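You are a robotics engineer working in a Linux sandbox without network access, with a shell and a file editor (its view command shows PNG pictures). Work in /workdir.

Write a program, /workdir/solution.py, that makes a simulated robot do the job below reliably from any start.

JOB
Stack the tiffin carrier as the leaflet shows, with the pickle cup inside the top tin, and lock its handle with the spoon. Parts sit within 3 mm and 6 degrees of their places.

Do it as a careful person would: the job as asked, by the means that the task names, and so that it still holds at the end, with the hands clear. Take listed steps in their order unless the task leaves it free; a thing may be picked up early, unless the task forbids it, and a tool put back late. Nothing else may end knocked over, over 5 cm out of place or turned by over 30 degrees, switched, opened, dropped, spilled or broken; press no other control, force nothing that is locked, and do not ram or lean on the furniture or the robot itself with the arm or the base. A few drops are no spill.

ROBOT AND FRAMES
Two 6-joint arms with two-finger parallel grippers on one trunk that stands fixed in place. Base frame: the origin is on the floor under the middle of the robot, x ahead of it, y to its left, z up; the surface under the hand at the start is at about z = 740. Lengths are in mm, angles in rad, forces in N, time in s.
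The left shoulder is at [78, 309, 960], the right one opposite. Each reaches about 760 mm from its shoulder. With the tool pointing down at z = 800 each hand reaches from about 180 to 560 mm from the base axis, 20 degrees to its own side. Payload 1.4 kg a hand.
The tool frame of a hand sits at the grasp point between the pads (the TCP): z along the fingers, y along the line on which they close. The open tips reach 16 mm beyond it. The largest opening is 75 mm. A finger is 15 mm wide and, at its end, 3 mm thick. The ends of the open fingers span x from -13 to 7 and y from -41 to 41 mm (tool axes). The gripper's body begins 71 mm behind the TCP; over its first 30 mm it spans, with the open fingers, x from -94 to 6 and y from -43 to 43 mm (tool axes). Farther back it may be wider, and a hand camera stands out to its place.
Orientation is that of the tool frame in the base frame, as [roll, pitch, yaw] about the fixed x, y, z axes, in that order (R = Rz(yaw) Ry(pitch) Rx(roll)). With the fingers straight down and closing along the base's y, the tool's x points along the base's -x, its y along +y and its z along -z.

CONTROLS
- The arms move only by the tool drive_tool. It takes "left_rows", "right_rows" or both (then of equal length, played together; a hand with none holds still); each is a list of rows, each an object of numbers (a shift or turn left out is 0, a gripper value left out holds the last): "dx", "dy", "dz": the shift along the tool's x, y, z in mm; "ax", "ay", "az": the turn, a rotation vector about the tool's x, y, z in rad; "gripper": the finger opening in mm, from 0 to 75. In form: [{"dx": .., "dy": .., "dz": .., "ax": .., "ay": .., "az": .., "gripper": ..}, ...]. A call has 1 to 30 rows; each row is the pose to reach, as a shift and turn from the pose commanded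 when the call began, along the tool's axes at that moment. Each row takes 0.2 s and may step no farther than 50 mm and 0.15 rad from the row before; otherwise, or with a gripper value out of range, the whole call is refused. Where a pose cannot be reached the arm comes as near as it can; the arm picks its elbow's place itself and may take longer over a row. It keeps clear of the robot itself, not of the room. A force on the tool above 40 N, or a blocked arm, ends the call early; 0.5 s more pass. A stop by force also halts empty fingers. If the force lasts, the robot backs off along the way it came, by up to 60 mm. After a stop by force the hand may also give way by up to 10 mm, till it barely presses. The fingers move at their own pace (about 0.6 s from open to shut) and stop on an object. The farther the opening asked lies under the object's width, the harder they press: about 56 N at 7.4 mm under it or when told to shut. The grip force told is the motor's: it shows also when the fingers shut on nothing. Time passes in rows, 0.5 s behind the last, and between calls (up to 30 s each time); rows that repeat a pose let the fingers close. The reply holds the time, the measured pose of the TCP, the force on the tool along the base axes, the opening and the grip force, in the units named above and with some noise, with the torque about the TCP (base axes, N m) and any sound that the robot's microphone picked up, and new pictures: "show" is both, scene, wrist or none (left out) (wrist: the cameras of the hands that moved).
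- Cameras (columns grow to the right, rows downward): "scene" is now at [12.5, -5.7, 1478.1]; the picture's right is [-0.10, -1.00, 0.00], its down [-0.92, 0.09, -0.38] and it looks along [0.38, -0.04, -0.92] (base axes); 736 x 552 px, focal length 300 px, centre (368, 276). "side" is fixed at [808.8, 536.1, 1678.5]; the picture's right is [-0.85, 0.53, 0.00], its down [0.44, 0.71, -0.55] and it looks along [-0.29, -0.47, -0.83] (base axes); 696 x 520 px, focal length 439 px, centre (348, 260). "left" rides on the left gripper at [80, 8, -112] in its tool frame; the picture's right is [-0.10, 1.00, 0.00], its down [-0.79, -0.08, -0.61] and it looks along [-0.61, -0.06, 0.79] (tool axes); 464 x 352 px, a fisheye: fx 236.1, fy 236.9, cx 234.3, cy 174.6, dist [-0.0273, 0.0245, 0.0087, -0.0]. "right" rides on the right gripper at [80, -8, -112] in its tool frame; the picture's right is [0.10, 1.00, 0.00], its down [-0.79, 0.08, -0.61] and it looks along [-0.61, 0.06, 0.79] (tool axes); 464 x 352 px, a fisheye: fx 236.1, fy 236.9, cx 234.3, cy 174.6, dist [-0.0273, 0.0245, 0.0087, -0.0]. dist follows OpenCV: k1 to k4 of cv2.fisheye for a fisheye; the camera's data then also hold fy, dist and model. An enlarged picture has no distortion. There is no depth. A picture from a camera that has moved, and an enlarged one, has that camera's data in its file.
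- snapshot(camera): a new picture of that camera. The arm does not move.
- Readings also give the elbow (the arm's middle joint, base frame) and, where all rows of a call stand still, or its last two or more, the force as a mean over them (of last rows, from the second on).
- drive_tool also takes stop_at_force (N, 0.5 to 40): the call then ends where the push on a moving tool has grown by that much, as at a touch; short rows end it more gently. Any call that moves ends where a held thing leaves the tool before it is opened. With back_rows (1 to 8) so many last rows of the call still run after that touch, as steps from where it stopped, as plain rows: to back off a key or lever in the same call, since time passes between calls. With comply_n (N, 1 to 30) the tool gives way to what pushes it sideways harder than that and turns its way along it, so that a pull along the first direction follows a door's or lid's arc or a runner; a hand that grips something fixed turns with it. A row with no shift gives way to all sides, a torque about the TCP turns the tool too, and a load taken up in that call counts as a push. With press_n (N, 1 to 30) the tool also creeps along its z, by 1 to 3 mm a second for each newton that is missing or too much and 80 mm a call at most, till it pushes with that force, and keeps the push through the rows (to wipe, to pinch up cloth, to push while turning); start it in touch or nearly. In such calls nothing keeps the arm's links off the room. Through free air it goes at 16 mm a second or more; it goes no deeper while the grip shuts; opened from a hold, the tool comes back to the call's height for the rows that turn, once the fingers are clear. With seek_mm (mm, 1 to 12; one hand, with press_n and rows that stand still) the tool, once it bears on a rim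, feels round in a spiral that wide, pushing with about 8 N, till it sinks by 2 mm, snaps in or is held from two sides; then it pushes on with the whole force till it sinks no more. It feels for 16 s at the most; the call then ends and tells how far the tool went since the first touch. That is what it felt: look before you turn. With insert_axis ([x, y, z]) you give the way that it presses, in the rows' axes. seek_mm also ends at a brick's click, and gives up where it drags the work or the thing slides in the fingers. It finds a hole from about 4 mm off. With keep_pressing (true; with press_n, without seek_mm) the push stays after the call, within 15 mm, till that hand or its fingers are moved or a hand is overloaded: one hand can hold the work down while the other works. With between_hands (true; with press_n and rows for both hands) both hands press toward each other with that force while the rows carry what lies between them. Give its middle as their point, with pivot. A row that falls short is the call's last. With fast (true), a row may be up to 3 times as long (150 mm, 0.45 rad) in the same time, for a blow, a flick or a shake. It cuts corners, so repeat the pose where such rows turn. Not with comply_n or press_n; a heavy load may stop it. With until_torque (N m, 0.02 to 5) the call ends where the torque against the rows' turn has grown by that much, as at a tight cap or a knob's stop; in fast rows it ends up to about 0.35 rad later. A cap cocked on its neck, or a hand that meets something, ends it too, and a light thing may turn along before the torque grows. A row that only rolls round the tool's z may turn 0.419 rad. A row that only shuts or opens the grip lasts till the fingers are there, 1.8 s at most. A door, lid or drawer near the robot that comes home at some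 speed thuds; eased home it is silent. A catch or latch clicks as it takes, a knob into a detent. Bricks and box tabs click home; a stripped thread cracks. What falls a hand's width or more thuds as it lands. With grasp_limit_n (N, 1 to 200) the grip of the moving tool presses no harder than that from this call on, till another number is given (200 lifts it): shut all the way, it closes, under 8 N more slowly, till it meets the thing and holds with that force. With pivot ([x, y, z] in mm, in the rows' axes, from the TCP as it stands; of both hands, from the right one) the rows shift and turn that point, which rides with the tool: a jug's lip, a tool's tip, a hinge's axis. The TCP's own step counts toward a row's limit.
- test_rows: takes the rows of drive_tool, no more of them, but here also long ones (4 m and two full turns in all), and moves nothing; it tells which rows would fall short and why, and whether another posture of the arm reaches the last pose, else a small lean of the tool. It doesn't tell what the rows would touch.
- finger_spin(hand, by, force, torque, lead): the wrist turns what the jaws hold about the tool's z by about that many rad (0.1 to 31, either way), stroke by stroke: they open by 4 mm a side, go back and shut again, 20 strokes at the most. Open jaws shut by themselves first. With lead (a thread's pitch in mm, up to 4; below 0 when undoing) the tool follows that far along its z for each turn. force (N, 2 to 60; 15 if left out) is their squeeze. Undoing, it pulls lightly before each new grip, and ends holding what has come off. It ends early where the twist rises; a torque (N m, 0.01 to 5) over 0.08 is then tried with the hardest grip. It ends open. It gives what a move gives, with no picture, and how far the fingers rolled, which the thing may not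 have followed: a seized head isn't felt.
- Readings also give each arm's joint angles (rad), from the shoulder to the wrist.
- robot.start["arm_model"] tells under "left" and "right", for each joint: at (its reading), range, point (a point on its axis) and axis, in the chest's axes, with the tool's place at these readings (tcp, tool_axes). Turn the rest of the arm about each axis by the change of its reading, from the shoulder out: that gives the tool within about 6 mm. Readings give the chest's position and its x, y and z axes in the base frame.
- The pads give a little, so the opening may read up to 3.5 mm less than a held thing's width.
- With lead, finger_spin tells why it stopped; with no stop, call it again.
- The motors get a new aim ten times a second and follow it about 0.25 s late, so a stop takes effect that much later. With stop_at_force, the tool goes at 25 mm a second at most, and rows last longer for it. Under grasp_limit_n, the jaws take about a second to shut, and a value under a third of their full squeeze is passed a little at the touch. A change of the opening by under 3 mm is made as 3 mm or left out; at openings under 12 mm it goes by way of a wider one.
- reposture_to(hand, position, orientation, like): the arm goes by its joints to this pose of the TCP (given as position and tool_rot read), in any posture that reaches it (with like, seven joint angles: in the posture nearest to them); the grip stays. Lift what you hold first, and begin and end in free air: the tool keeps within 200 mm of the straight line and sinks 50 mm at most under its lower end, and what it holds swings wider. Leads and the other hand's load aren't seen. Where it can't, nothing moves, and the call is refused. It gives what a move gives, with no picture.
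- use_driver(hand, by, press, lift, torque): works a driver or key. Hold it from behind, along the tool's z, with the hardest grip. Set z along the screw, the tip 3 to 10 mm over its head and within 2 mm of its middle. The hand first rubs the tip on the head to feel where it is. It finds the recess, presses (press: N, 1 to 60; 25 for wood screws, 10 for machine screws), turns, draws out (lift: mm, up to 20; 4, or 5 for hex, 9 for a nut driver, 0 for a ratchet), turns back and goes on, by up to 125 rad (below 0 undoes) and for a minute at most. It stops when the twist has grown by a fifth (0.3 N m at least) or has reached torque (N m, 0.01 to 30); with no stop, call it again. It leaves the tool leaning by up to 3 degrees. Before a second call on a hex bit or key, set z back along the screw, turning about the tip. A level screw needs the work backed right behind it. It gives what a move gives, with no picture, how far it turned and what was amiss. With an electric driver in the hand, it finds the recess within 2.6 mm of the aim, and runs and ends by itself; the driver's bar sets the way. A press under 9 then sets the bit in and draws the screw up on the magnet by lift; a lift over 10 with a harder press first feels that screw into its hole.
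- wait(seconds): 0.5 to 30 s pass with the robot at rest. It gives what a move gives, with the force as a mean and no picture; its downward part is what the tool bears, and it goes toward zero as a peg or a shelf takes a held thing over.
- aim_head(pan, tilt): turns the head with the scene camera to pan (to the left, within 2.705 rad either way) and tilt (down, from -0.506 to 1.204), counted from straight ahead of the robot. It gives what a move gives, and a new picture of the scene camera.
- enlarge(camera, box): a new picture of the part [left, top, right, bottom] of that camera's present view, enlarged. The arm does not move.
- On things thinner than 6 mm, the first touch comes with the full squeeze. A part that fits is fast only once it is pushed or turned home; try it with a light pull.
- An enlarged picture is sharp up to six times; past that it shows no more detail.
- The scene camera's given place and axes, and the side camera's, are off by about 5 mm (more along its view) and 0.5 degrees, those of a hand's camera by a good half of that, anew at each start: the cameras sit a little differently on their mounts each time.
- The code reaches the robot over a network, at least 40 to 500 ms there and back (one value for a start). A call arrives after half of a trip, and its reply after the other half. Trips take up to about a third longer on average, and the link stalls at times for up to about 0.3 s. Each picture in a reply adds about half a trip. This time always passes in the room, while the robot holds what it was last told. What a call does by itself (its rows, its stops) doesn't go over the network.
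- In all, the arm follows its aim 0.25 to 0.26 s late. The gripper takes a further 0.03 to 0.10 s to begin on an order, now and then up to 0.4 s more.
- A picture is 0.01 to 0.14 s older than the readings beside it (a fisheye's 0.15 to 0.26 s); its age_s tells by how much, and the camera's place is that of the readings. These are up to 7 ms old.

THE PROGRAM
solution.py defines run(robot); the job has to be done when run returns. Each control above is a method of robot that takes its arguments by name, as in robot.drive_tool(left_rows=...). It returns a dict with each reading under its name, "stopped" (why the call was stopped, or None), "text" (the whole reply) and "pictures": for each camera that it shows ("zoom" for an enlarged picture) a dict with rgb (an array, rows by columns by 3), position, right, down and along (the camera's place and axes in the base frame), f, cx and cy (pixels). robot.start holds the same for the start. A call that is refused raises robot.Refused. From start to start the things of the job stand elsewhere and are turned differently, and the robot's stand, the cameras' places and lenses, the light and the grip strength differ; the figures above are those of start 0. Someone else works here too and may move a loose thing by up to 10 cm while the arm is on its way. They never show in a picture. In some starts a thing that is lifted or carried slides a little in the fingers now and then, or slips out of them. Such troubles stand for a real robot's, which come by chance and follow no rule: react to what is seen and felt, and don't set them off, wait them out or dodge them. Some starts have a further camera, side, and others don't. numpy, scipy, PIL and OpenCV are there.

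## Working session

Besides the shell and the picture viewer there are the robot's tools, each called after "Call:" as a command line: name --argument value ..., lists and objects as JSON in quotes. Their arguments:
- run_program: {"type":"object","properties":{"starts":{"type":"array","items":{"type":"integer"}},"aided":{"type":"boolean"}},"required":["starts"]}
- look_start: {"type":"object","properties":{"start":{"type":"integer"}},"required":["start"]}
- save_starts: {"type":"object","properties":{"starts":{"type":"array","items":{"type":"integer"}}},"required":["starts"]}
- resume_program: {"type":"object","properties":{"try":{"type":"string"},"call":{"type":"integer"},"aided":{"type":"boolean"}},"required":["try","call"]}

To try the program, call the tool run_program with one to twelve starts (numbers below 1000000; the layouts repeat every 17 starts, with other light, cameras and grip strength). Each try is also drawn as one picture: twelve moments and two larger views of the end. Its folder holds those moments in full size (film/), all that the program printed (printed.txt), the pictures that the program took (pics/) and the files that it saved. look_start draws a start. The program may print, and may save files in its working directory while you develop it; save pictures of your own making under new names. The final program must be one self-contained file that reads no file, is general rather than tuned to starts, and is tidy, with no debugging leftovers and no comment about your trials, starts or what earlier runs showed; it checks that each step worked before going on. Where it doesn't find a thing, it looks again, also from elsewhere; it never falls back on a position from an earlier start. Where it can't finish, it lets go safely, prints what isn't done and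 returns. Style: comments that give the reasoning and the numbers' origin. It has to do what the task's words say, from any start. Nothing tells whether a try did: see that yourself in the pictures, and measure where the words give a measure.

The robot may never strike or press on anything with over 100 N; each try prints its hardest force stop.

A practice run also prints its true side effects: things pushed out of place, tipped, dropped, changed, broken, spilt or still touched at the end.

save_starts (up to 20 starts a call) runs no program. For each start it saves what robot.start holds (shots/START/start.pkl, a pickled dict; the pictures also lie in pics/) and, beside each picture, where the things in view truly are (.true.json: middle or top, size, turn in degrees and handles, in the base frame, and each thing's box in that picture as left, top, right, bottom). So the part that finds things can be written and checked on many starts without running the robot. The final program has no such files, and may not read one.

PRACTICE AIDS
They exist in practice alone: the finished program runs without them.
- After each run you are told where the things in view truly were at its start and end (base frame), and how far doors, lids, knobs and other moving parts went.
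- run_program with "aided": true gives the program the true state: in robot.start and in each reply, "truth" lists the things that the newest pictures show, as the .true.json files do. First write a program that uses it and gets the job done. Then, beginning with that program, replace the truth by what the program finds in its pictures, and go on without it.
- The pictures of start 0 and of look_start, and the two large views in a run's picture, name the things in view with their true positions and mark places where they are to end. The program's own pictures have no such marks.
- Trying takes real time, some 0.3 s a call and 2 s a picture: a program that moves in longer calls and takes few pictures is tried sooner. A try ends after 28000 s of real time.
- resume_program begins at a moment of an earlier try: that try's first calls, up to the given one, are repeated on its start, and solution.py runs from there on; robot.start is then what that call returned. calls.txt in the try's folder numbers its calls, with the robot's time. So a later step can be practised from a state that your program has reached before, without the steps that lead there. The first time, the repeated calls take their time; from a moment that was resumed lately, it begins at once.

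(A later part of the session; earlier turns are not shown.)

Call:
run_program --starts '[1,3,5,7,11,12,14,16,6,8,13,15]' --aided true

```text
start 1: the program ran to its end; ended at 1123 s after 540 calls; force stops 0; side effects: none; picture: runs/036_start1/film.png
truly, at the start (base frame, mm): tiffin frame middle [471.0, 62.0, 829.0], turned 19.0 degrees; tiffin tin middle [494.0, 285.0, 764.0], turned -44.0 degrees; tin lid middle [318.0, 217.0, 750.0], turned -90.0 degrees; tiffin tin middle [563.0, -114.0, 764.0], turned -89.0 degrees; tin lid middle [279.0, -187.0, 750.0], turned -120.0 degrees; tiffin tin middle [476.0, 460.0, 764.0], turned -176.0 degrees; tin lid middle [561.0, -388.0, 750.0], turned -158.0 degrees; pickle cup middle [251.0, 406.0, 752.0], turned 146.0 degrees; carrying handle middle [336.0, 70.0, 763.0], turned -99.0 degrees; locking spoon middle [207.0, 123.0, 761.0], turned -98.0 degrees; spoon rest middle [208.0, 129.0, 752.0], turned -98.0 degrees
truly, at the end (base frame, mm): tiffin frame middle [374.0, -3.0, 829.0], turned 88.0 degrees; tiffin tin middle [373.0, -3.0, 815.0], turned -92.0 degrees; tin lid middle [374.0, -2.0, 785.0], turned -2.0 degrees; tiffin tin middle [374.0, -2.0, 862.0], turned -93.0 degrees; tin lid middle [374.0, -2.0, 832.0], turned -132.0 degrees; tiffin tin middle [375.0, -3.0, 769.0], turned 88.0 degrees; tin lid middle [374.0, -1.0, 878.0], turned -91.0 degrees; pickle cup middle [374.0, -2.0, 854.0], turned -19.0 degrees; carrying handle middle [374.0, -2.0, 911.0], turned 88.0 degrees; locking spoon middle [371.0, -69.0, 896.0], turned -92.0 degrees; spoon rest middle [208.0, 129.0, 752.0], turned -98.0 degrees
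59 Trying again: the frame isn't where it was
497 Trying again: the spoon's bowl isn't in view and in reach
504 Trying again: the spoon's bowl isn't in view and in reach
511 Trying again: the spoon's bowl isn't in view and in reach
518 Trying again: the spoon's bowl isn't in view and in reach
525 Trying again: the spoon's bowl isn't in view and in reach
532 Trying again: the spoon's bowl isn't in view and in reach
540 Not done, as the spoon's bowl isn't in view and in reach. Still to go on: spoon.
han@25 fra@56 fra@64 tin@101 ok lid@155 ok tin@197 ok lid@239 ok tin@273 ok cup@311 ok lid@345 ok han@383 ok spo@428 cpu 80

start 3: the program ran to its end; ended at 1080 s after 554 calls; force stops 0; side effects: none; picture: runs/036_start3/film.png
truly, at the start (base frame, mm): tiffin frame middle [517.0, 80.0, 829.0], turned 7.0 degrees; tiffin tin middle [523.0, 293.0, 764.0], turned -115.0 degrees; tin lid middle [345.0, 227.0, 750.0], turned 165.0 degrees; tiffin tin middle [655.0, -92.0, 764.0], turned 170.0 degrees; tin lid middle [423.0, -92.0, 750.0], turned 45.0 degrees; tiffin tin middle [466.0, 494.0, 764.0], turned 69.0 degrees; tin lid middle [422.0, -283.0, 750.0], turned 75.0 degrees; pickle cup middle [293.0, 452.0, 752.0], turned -162.0 degrees; carrying handle middle [335.0, 70.0, 763.0], turned -90.0 degrees; locking spoon middle [244.0, 38.0, 761.0], turned -95.0 degrees; spoon rest middle [245.0, 43.0, 752.0], turned -95.0 degrees
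truly, at the end (base frame, mm): tiffin frame middle [354.0, 35.0, 829.0], turned -88.0 degrees; tiffin tin middle [354.0, 36.0, 815.0], turned 92.0 degrees; tin lid middle [353.0, 36.0, 785.0], turned 107.0 degrees; tiffin tin middle [355.0, 36.0, 862.0], turned -88.0 degrees; tin lid middle [354.0, 36.0, 832.0], turned 107.0 degrees; tiffin tin middle [354.0, 36.0, 769.0], turned -88.0 degrees; tin lid middle [355.0, 36.0, 878.0], turned 68.0 degrees; pickle cup middle [356.0, 35.0, 854.0], turned 165.0 degrees; carrying handle middle [355.0, 34.0, 916.0], turned 92.0 degrees; locking spoon middle [357.0, -38.0, 892.0], turned -88.0 degrees
73 Trying again: the fingers don't get round the frame
98 Trying again: the fingers don't get round the frame
523 Trying again: the handle isn't where it was
528 Trying again: the handle isn't where it was
533 Trying again: the handle isn't where it was
538 Trying again: the handle isn't where it was
543 Trying again: the handle isn't where it was
548 Trying again: the handle isn't where it was
554 Not done, as the handle isn't where it was. Still to go on: spoon.
han@25 fra@52 fra@79 fra@104 tin@140 ok lid@189 ok tin@224 ok lid@264 ok tin@304 ok cup@348 ok lid@382 ok han@422 ok spo@467 cpu 75

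start 5: the program ran to its end; ended at 1212 s after 593 calls; force stops 0; side effects: none; picture: runs/036_start5/film.png
truly, at the start (base frame, mm): tiffin frame middle [522.0, 108.0, 829.0], turned -101.0 degrees; tiffin tin middle [587.0, 333.0, 764.0], turned 153.0 degrees; tin lid middle [420.0, 285.0, 750.0], turned -90.0 degrees; tiffin tin middle [684.0, -93.0, 764.0], turned 90.0 degrees; tin lid middle [485.0, -57.0, 750.0], turned -151.0 degrees; tiffin tin middle [566.0, 505.0, 764.0], turned -86.0 degrees; tin lid middle [401.0, -255.0, 750.0], turned 44.0 degrees; pickle cup middle [317.0, 375.0, 752.0], turned 167.0 degrees; carrying handle middle [392.0, 121.0, 763.0], turned 81.0 degrees; locking spoon middle [292.0, 59.0, 761.0], turned -93.0 degrees; spoon rest middle [293.0, 64.0, 752.0], turned -93.0 degrees
truly, at the end (base frame, mm): tiffin frame middle [398.0, -8.0, 829.0], turned -92.0 degrees; tiffin tin middle [399.0, -7.0, 769.0], turned 88.0 degrees; tin lid middle [400.0, -8.0, 878.0], turned -82.0 degrees; tiffin tin middle [399.0, -7.0, 862.0], turned 88.0 degrees; tin lid middle [399.0, -7.0, 832.0], turned 170.0 degrees; tiffin tin middle [399.0, -7.0, 815.0], turned 88.0 degrees; tin lid middle [399.0, -7.0, 785.0], turned -27.0 degrees; pickle cup middle [399.0, -6.0, 854.0], turned 6.0 degrees; carrying handle middle [398.0, -8.0, 912.0], turned 88.0 degrees; locking spoon middle [397.0, -28.0, 896.0], turned -92.0 degrees
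lid@22 han@56 fra@81 tin@112 ok lid@157 ok tin@201 ok lid@236 ok tin@275 tin@306 ok cup@344 ok lid@378 ok han@415 ok spo@460 spo@546 cpu 86

start 7: the program ran to its end; ended at 1006 s after 683 calls; force stops 0; side effects: none; picture: runs/036_start7/film.png
truly, at the start (base frame, mm): tiffin frame middle [567.0, 101.0, 829.0], turned -84.0 degrees; tiffin tin middle [529.0, 279.0, 764.0], turned -52.0 degrees; tin lid middle [334.0, 223.0, 750.0], turned -98.0 degrees; tiffin tin middle [556.0, -68.0, 764.0], turned 23.0 degrees; tin lid middle [313.0, -231.0, 750.0], turned -114.0 degrees; tiffin tin middle [514.0, 496.0, 764.0], turned 77.0 degrees; tin lid middle [554.0, -297.0, 750.0], turned 24.0 degrees; pickle cup middle [311.0, 400.0, 752.0], turned 30.0 degrees; carrying handle middle [413.0, 97.0, 763.0], turned -178.0 degrees; locking spoon middle [293.0, 0.0, 761.0], turned -80.0 degrees; spoon rest middle [293.0, 5.0, 752.0], turned -80.0 degrees
truly, at the end (base frame, mm): tiffin frame middle [402.0, 2.0, 829.0], turned -92.0 degrees; tiffin tin middle [403.0, 2.0, 862.0], turned -92.0 degrees; tin lid middle [403.0, 1.0, 878.0], turned 160.0 degrees; tiffin tin middle [403.0, 2.0, 769.0], turned 88.0 degrees; tin lid middle [403.0, 3.0, 785.0], turned 154.0 degrees; tiffin tin middle [403.0, 2.0, 815.0], turned -92.0 degrees; tin lid middle [403.0, 3.0, 832.0], turned 32.0 degrees; pickle cup middle [402.0, 1.0, 854.0], turned 11.0 degrees; carrying handle middle [401.0, -2.0, 922.0], turned 88.0 degrees; locking spoon middle [399.0, -69.0, 893.0], turned -92.0 degrees
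469 Trying again: the fingers missed the spoon
508 Trying again: the spoon isn't in view and in reach
543 Trying again: the spoon isn't in view and in reach
578 Trying again: the spoon isn't in view and in reach
613 Trying again: the spoon isn't in view and in reach
648 Trying again: the spoon isn't in view and in reach
683 Not done, as the spoon isn't in view and in reach. Still to go on: spoon.
han@22 fra@55 tin@95 ok lid@135 ok tin@170 ok lid@204 ok tin@240 ok cup@281 ok lid@309 ok han@347 ok spo@392 spo@458 cpu 107

start 11: the program ran to its end; ended at 1121 s after 560 calls; force stops 0; side effects: none; picture: runs/036_start11/film.png
truly, at the start (base frame, mm): tiffin frame middle [523.0, 144.0, 829.0], turned -121.0 degrees; tiffin tin middle [447.0, 353.0, 764.0], turned -94.0 degrees; tin lid middle [301.0, 364.0, 750.0], turned -106.0 degrees; tiffin tin middle [549.0, -73.0, 764.0], turned 84.0 degrees; tin lid middle [377.0, -53.0, 750.0], turned -103.0 degrees; tiffin tin middle [535.0, 531.0, 764.0], turned 146.0 degrees; tin lid middle [395.0, -218.0, 750.0], turned 8.0 degrees; pickle cup middle [344.0, 506.0, 752.0], turned -25.0 degrees; carrying handle middle [353.0, 175.0, 763.0], turned -80.0 degrees; locking spoon middle [257.0, 147.0, 761.0], turned -96.0 degrees; spoon rest middle [258.0, 153.0, 752.0], turned -96.0 degrees; leaflet middle [761.0, 410.0, 873.0], turned -95.0 degrees
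truly, at the end (base frame, mm): tiffin frame middle [354.0, -7.0, 829.0], turned -94.0 degrees; tiffin tin middle [355.0, -8.0, 769.0], turned 86.0 degrees; tin lid middle [354.0, -6.0, 878.0], turned -110.0 degrees; tiffin tin middle [355.0, -7.0, 815.0], turned 86.0 degrees; tin lid middle [356.0, -6.0, 832.0], turned -81.0 degrees; tiffin tin middle [355.0, -6.0, 862.0], turned 86.0 degrees; tin lid middle [356.0, -7.0, 785.0], turned -66.0 degrees; pickle cup middle [355.0, -6.0, 854.0], turned -76.0 degrees; carrying handle middle [355.0, -6.0, 911.0], turned -94.0 degrees; locking spoon middle [353.0, -27.0, 896.0], turned -94.0 degrees; spoon rest middle [258.0, 153.0, 752.0], turned -96.0 degrees
lid@25 fra@59 tin@92 ok lid@138 ok tin@175 tin@205 ok lid@242 ok tin@280 ok cup@325 ok lid@358 ok han@408 ok spo@450 spo@505 cpu 80

start 12: the program ran to its end; ended at 570 s after 307 calls; force stops 0; side effects: none; picture: runs/036_start12/film.png
truly, at the start (base frame, mm): tiffin frame middle [429.0, 139.0, 829.0], turned -138.0 degrees; tiffin tin middle [440.0, 395.0, 764.0], turned -100.0 degrees; tin lid middle [276.0, 513.0, 750.0], turned -131.0 degrees; tiffin tin middle [621.0, 35.0, 764.0], turned -163.0 degrees; tin lid middle [283.0, -151.0, 750.0], turned -150.0 degrees; tiffin tin middle [457.0, 602.0, 764.0], turned -140.0 degrees; tin lid middle [529.0, -197.0, 750.0], turned -171.0 degrees; pickle cup middle [263.0, 370.0, 752.0], turned -13.0 degrees; carrying handle middle [281.0, 167.0, 763.0], turned -87.0 degrees; locking spoon middle [202.0, 190.0, 761.0], turned -98.0 degrees; spoon rest middle [203.0, 195.0, 752.0], turned -98.0 degrees
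truly, at the end (base frame, mm): tiffin frame middle [354.0, -1.0, 829.0], turned -94.0 degrees; tiffin tin middle [355.0, -2.0, 769.0], turned 86.0 degrees; tin lid middle [355.0, -2.0, 785.0], turned -114.0 degrees; tiffin tin middle [355.0, -2.0, 862.0], turned 86.0 degrees; tin lid middle [283.0, -151.0, 750.0], turned -150.0 degrees; tiffin tin middle [355.0, -1.0, 815.0], turned 86.0 degrees; tin lid middle [355.0, -2.0, 832.0], turned -95.0 degrees; pickle cup middle [355.0, 2.0, 854.0], turned -178.0 degrees; carrying handle middle [281.0, 167.0, 763.0], turned -87.0 degrees; locking spoon middle [202.0, 190.0, 761.0], turned -98.0 degrees; spoon rest middle [203.0, 195.0, 752.0], turned -98.0 degrees
                     ~^^^^^^^^^
  File "solution.py", line 1998, in add_layer
    self.centre_cup(top)
    ~~~~~~~~~~~~~~~^^^^^
  File "solution.py", line 1927, in centre_cup
    arm = self.close_on(move, CUP_SQUEEZE)
  File "solution.py", line 2211, in g
    f(*a, **k); return o(*a, **k)
    ~^^^^^^^^^
  File "solution.py", line 2217, in _take
    log('TAKE', Proxy.n, 't=%.0f' % Proxy.t, m.part.kind, m.hand, m.part.place[:3, 3], '->', m.goal[:3, 3], 'lean %.0f cost %.1f' % (m.grasp.family[1] / DEG, m.cost), np.array(m.grasp.family[0]))
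                                                                                             ~~~~~~^^^^^^^
TypeError: 'NoneType' object is not subscriptable

fra@27 tin@61 ok lid@103 ok tin@141 ok lid@179 ok tin@226 ok cup@268 NO cup@307 cpu 38

start 14: the program ran to its end; ended at 1040 s after 549 calls; force stops 0; side effects: none; picture: runs/036_start14/film.png
truly, at the start (base frame, mm): tiffin frame middle [543.0, 94.0, 829.0], turned -9.0 degrees; tiffin tin middle [579.0, 292.0, 764.0], turned -77.0 degrees; tin lid middle [420.0, 235.0, 750.0], turned -90.0 degrees; tiffin tin middle [572.0, -114.0, 764.0], turned 43.0 degrees; tin lid middle [405.0, -119.0, 750.0], turned -78.0 degrees; tiffin tin middle [378.0, 464.0, 764.0], turned 109.0 degrees; tin lid middle [546.0, -310.0, 750.0], turned 137.0 degrees; pickle cup middle [400.0, 339.0, 752.0], turned 129.0 degrees; carrying handle middle [407.0, 64.0, 763.0], turned -95.0 degrees; locking spoon middle [294.0, 103.0, 761.0], turned -90.0 degrees; spoon rest middle [294.0, 109.0, 752.0], turned -90.0 degrees
truly, at the end (base frame, mm): tiffin frame middle [410.0, 0.0, 829.0], turned -93.0 degrees; tiffin tin middle [411.0, 0.0, 862.0], turned -93.0 degrees; tin lid middle [412.0, 0.0, 878.0], turned -73.0 degrees; tiffin tin middle [411.0, 0.0, 769.0], turned 87.0 degrees; tin lid middle [412.0, 0.0, 785.0], turned -151.0 degrees; tiffin tin middle [411.0, -1.0, 815.0], turned -93.0 degrees; tin lid middle [412.0, -1.0, 832.0], turned 144.0 degrees; pickle cup middle [411.0, 0.0, 854.0], turned 125.0 degrees; carrying handle middle [411.0, 1.0, 911.0], turned -93.0 degrees; locking spoon middle [407.0, -21.0, 897.0], turned -93.0 degrees
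537 Trying again: the fingers missed the spoon
546 Trying again: the spoon's bowl isn't in view and in reach
lid@25 han@51 fra@80 tin@115 ok lid@153 ok tin@197 ok lid@231 ok tin@269 ok cup@310 ok lid@342 ok han@377 ok spo@424 spo@485 spo@525 cpu 71

start 16: the program ran to its end; ended at 1031 s after 627 calls; force stops 0; side effects: none; picture: runs/036_start16/film.png
truly, at the start (base frame, mm): tiffin frame middle [489.0, -29.0, 829.0], turned 58.0 degrees; tiffin tin middle [486.0, 189.0, 764.0], turned -116.0 degrees; tin lid middle [316.0, 144.0, 750.0], turned -75.0 degrees; tiffin tin middle [618.0, -203.0, 764.0], turned 162.0 degrees; tin lid middle [309.0, -177.0, 750.0], turned -88.0 degrees; tiffin tin middle [496.0, 388.0, 764.0], turned 99.0 degrees; tin lid middle [432.0, -349.0, 750.0], turned -159.0 degrees; pickle cup middle [333.0, 308.0, 752.0], turned 14.0 degrees; carrying handle middle [314.0, -22.0, 763.0], turned -104.0 degrees; locking spoon middle [215.0, -43.0, 761.0], turned -92.0 degrees; spoon rest middle [215.0, -38.0, 752.0], turned -92.0 degrees
truly, at the end (base frame, mm): tiffin frame middle [393.0, -1.0, 829.0], turned 88.0 degrees; tiffin tin middle [393.0, -2.0, 815.0], turned 88.0 degrees; tin lid middle [394.0, -1.0, 878.0], turned -97.0 degrees; tiffin tin middle [394.0, -2.0, 769.0], turned -92.0 degrees; tin lid middle [393.0, -1.0, 832.0], turned -100.0 degrees; tiffin tin middle [394.0, -1.0, 862.0], turned -92.0 degrees; tin lid middle [394.0, -2.0, 785.0], turned -101.0 degrees; pickle cup middle [395.0, -1.0, 854.0], turned 13.0 degrees; carrying handle middle [393.0, 0.0, 911.0], turned -92.0 degrees; locking spoon middle [392.0, -22.0, 896.0], turned -92.0 degrees
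han@22 fra@56 tin@95 ok lid@140 ok tin@183 ok lid@222 ok tin@259 ok cup@298 ok lid@330 ok han@371 ok spo@421 spo@494 spo@536 spo@559 spo@598 cpu 73

start 6: the program ran to its end; ended at 566 s after 371 calls; force stops 0; side effects: none; picture: runs/036_start6/film.png
truly, at the start (base frame, mm): tiffin frame middle [423.0, -32.0, 829.0], turned 78.0 degrees; tiffin tin middle [474.0, 192.0, 764.0], turned -100.0 degrees; tin lid middle [333.0, 181.0, 750.0], turned -94.0 degrees; tiffin tin middle [544.0, -266.0, 764.0], turned 83.0 degrees; tin lid middle [401.0, -226.0, 750.0], turned -80.0 degrees; tiffin tin middle [432.0, 379.0, 764.0], turned -48.0 degrees; tin lid middle [348.0, -405.0, 750.0], turned -61.0 degrees; pickle cup middle [570.0, -124.0, 752.0], turned 121.0 degrees; carrying handle middle [295.0, -47.0, 763.0], turned -98.0 degrees; locking spoon middle [196.0, 1.0, 761.0], turned -105.0 degrees; spoon rest middle [198.0, 6.0, 752.0], turned -105.0 degrees
truly, at the end (base frame, mm): tiffin frame middle [390.0, 2.0, 829.0], turned 91.0 degrees; tiffin tin middle [391.0, 3.0, 815.0], turned -89.0 degrees; tin lid middle [390.0, 2.0, 785.0], turned -3.0 degrees; tiffin tin middle [391.0, 2.0, 862.0], turned 91.0 degrees; tin lid middle [391.0, 3.0, 832.0], turned -139.0 degrees; tiffin tin middle [389.0, 3.0, 769.0], turned -89.0 degrees; tin lid middle [348.0, -405.0, 750.0], turned -61.0 degrees; pickle cup middle [391.0, -1.0, 854.0], turned 164.0 degrees; carrying handle middle [305.0, 352.0, 763.0], turned -90.0 degrees; locking spoon middle [196.0, 1.0, 761.0], turned -105.0 degrees
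                     ~^^^^^^^^^
  File "solution.py", line 1998, in add_layer
    self.centre_cup(top)
    ~~~~~~~~~~~~~~~^^^^^
  File "solution.py", line 1927, in centre_cup
    arm = self.close_on(move, CUP_SQUEEZE)
  File "solution.py", line 2211, in g
    f(*a, **k); return o(*a, **k)
    ~^^^^^^^^^
  File "solution.py", line 2217, in _take
    log('TAKE', Proxy.n, 't=%.0f' % Proxy.t, m.part.kind, m.hand, m.part.place[:3, 3], '->', m.goal[:3, 3], 'lean %.0f cost %.1f' % (m.grasp.family[1] / DEG, m.cost), np.array(m.grasp.family[0]))
                                                                                             ~~~~~~^^^^^^^
TypeError: 'NoneType' object is not subscriptable

han@48 fra@85 tin@122 ok lid@169 ok tin@209 ok lid@251 ok tin@295 ok cup@342 NO cup@371 cpu 50

start 8: the program ran to its end; ended at 926 s after 603 calls; force stops 0; side effects: none; picture: runs/036_start8/film.png
truly, at the start (base frame, mm): tiffin frame middle [434.0, 162.0, 829.0], turned 177.0 degrees; tiffin tin middle [532.0, 370.0, 764.0], turned -74.0 degrees; tin lid middle [354.0, 348.0, 750.0], turned 49.0 degrees; tiffin tin middle [540.0, -25.0, 764.0], turned 90.0 degrees; tin lid middle [305.0, 3.0, 750.0], turned -83.0 degrees; tiffin tin middle [513.0, 593.0, 764.0], turned 115.0 degrees; tin lid middle [466.0, -208.0, 750.0], turned 125.0 degrees; pickle cup middle [342.0, 532.0, 752.0], turned -148.0 degrees; carrying handle middle [285.0, 165.0, 763.0], turned -116.0 degrees; locking spoon middle [181.0, 210.0, 761.0], turned -90.0 degrees; spoon rest middle [181.0, 215.0, 752.0], turned -90.0 degrees
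truly, at the end (base frame, mm): tiffin frame middle [352.0, -5.0, 829.0], turned -95.0 degrees; tiffin tin middle [353.0, -5.0, 769.0], turned 85.0 degrees; tin lid middle [353.0, -6.0, 878.0], turned -96.0 degrees; tiffin tin middle [353.0, -6.0, 862.0], turned 85.0 degrees; tin lid middle [354.0, -5.0, 832.0], turned 43.0 degrees; tiffin tin middle [353.0, -5.0, 815.0], turned -95.0 degrees; tin lid middle [353.0, -5.0, 785.0], turned 111.0 degrees; pickle cup middle [353.0, -4.0, 854.0], turned 148.0 degrees; carrying handle middle [352.0, -5.0, 911.0], turned -95.0 degrees; locking spoon middle [181.0, 210.0, 761.0], turned -90.0 degrees; spoon rest middle [181.0, 215.0, 752.0], turned -90.0 degrees
512 Trying again: the spoon isn't where it was
531 Trying again: the spoon isn't where it was
554 Trying again: the right arm was stopped: out of reach
580 Trying again: the right arm was stopped: out of reach
581 Trying again: the right arm was stopped: out of reach
582 Trying again: the right arm was stopped: out of reach
603 Not done, as the spoon isn't where it was. Still to go on: spoon.
lid@42 fra@76 tin@115 ok lid@167 ok tin@213 ok lid@275 ok tin@316 ok cup@357 ok lid@401 ok han@445 ok spo@509 spo@528 spo@546 spo@570 spo@598 cpu 88

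start 13: the program ran to its end; ended at 623 s after 395 calls; force stops 0; side effects: none; picture: runs/036_start13/film.png
truly, at the start (base frame, mm): tiffin frame middle [461.0, 11.0, 829.0], turned -72.0 degrees; tiffin tin middle [453.0, 188.0, 764.0], turned -91.0 degrees; tin lid middle [261.0, 190.0, 750.0], turned -110.0 degrees; tiffin tin middle [451.0, -160.0, 764.0], turned -169.0 degrees; tin lid middle [271.0, -287.0, 750.0], turned -78.0 degrees; tiffin tin middle [281.0, 419.0, 764.0], turned -106.0 degrees; tin lid middle [514.0, -344.0, 750.0], turned -65.0 degrees; pickle cup middle [411.0, 324.0, 752.0], turned -102.0 degrees; carrying handle middle [312.0, -90.0, 763.0], turned 107.0 degrees; locking spoon middle [188.0, 3.0, 761.0], turned -93.0 degrees; spoon rest middle [189.0, 8.0, 752.0], turned -93.0 degrees; leaflet middle [674.0, 296.0, 873.0], turned -97.0 degrees
truly, at the end (base frame, mm): tiffin frame middle [369.0, -11.0, 829.0], turned -93.0 degrees; tiffin tin middle [370.0, -9.0, 815.0], turned -94.0 degrees; tin lid middle [261.0, 190.0, 750.0], turned -110.0 degrees; tiffin tin middle [370.0, -11.0, 769.0], turned -94.0 degrees; tin lid middle [370.0, -9.0, 832.0], turned 78.0 degrees; tiffin tin middle [370.0, -10.0, 862.0], turned -94.0 degrees; tin lid middle [370.0, -11.0, 785.0], turned -69.0 degrees; pickle cup middle [372.0, -9.0, 854.0], turned 156.0 degrees; carrying handle middle [371.0, -426.0, 763.0], turned 90.0 degrees; locking spoon middle [188.0, 3.0, 761.0], turned -93.0 degrees
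340 Trying again: the cup isn't where it was
                     ~^^^^^^^^^
  File "solution.py", line 1998, in add_layer
    self.centre_cup(top)
    ~~~~~~~~~~~~~~~^^^^^
  File "solution.py", line 1927, in centre_cup
    arm = self.close_on(move, CUP_SQUEEZE)
  File "solution.py", line 2211, in g
    f(*a, **k); return o(*a, **k)
    ~^^^^^^^^^
  File "solution.py", line 2217, in _take
    log('TAKE', Proxy.n, 't=%.0f' % Proxy.t, m.part.kind, m.hand, m.part.place[:3, 3], '->', m.goal[:3, 3], 'lean %.0f cost %.1f' % (m.grasp.family[1] / DEG, m.cost), np.array(m.grasp.family[0]))
                                                                                             ~~~~~~^^^^^^^
TypeError: 'NoneType' object is not subscriptable

han@41 fra@80 tin@120 ok lid@169 ok tin@216 ok lid@263 ok tin@301 ok cup@337 cup@350 NO cup@395 cpu 51

start 15: the program ran to its end; ended at 668 s after 397 calls; force stops 0; side effects: none; picture: runs/036_start15/film.png
truly, at the start (base frame, mm): tiffin frame middle [504.0, 44.0, 829.0], turned 86.0 degrees; tiffin tin middle [472.0, 220.0, 764.0], turned 95.0 degrees; tin lid middle [227.0, 248.0, 750.0], turned -89.0 degrees; tiffin tin middle [561.0, -105.0, 764.0], turned 2.0 degrees; tin lid middle [313.0, -162.0, 750.0], turned 0.0 degrees; tiffin tin middle [420.0, 388.0, 764.0], turned -32.0 degrees; tin lid middle [542.0, -285.0, 750.0], turned 19.0 degrees; pickle cup middle [292.0, 356.0, 752.0], turned -19.0 degrees; carrying handle middle [349.0, 114.0, 763.0], turned -94.0 degrees; locking spoon middle [203.0, 42.0, 761.0], turned -113.0 degrees; spoon rest middle [205.0, 47.0, 752.0], turned -113.0 degrees
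truly, at the end (base frame, mm): tiffin frame middle [375.0, -3.0, 829.0], turned 88.0 degrees; tiffin tin middle [376.0, -2.0, 862.0], turned 88.0 degrees; tin lid middle [227.0, 248.0, 750.0], turned -89.0 degrees; tiffin tin middle [376.0, -3.0, 769.0], turned 88.0 degrees; tin lid middle [376.0, -3.0, 785.0], turned -102.0 degrees; tiffin tin middle [376.0, -2.0, 815.0], turned -92.0 degrees; tin lid middle [376.0, -1.0, 832.0], turned 106.0 degrees; pickle cup middle [376.0, -1.0, 854.0], turned -180.0 degrees; carrying handle middle [369.0, -406.0, 763.0], turned 180.0 degrees; locking spoon middle [203.0, 42.0, 761.0], turned -113.0 degrees
                     ~^^^^^^^^^
  File "solution.py", line 1998, in add_layer
    self.centre_cup(top)
    ~~~~~~~~~~~~~~~^^^^^
  File "solution.py", line 1927, in centre_cup
    arm = self.close_on(move, CUP_SQUEEZE)
  File "solution.py", line 2211, in g
    f(*a, **k); return o(*a, **k)
    ~^^^^^^^^^
  File "solution.py", line 2217, in _take
    log('TAKE', Proxy.n, 't=%.0f' % Proxy.t, m.part.kind, m.hand, m.part.place[:3, 3], '->', m.goal[:3, 3], 'lean %.0f cost %.1f' % (m.grasp.family[1] / DEG, m.cost), np.array(m.grasp.family[0]))
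                                                                                             ~~~~~~^^^^^^^
TypeError: 'NoneType' object is not subscriptable

han@40 fra@74 tin@116 ok lid@166 ok tin@212 ok lid@259 ok tin@318 ok cup@366 NO cup@397 cpu 46
```

```bash
cd /workdir; ls; wc -l src/*; cp -r src bak/src_1950
```

```text
bak
dev
exp
mk.sh
pics
runs
shots
solution.py
src
start0
tools
view
   167 src/10_geom.py
   535 src/20_vision.py
   338 src/30_plan.py
   222 src/40_arm.py
   281 src/50_bench.py
   606 src/60_job.py
  2149 total
```

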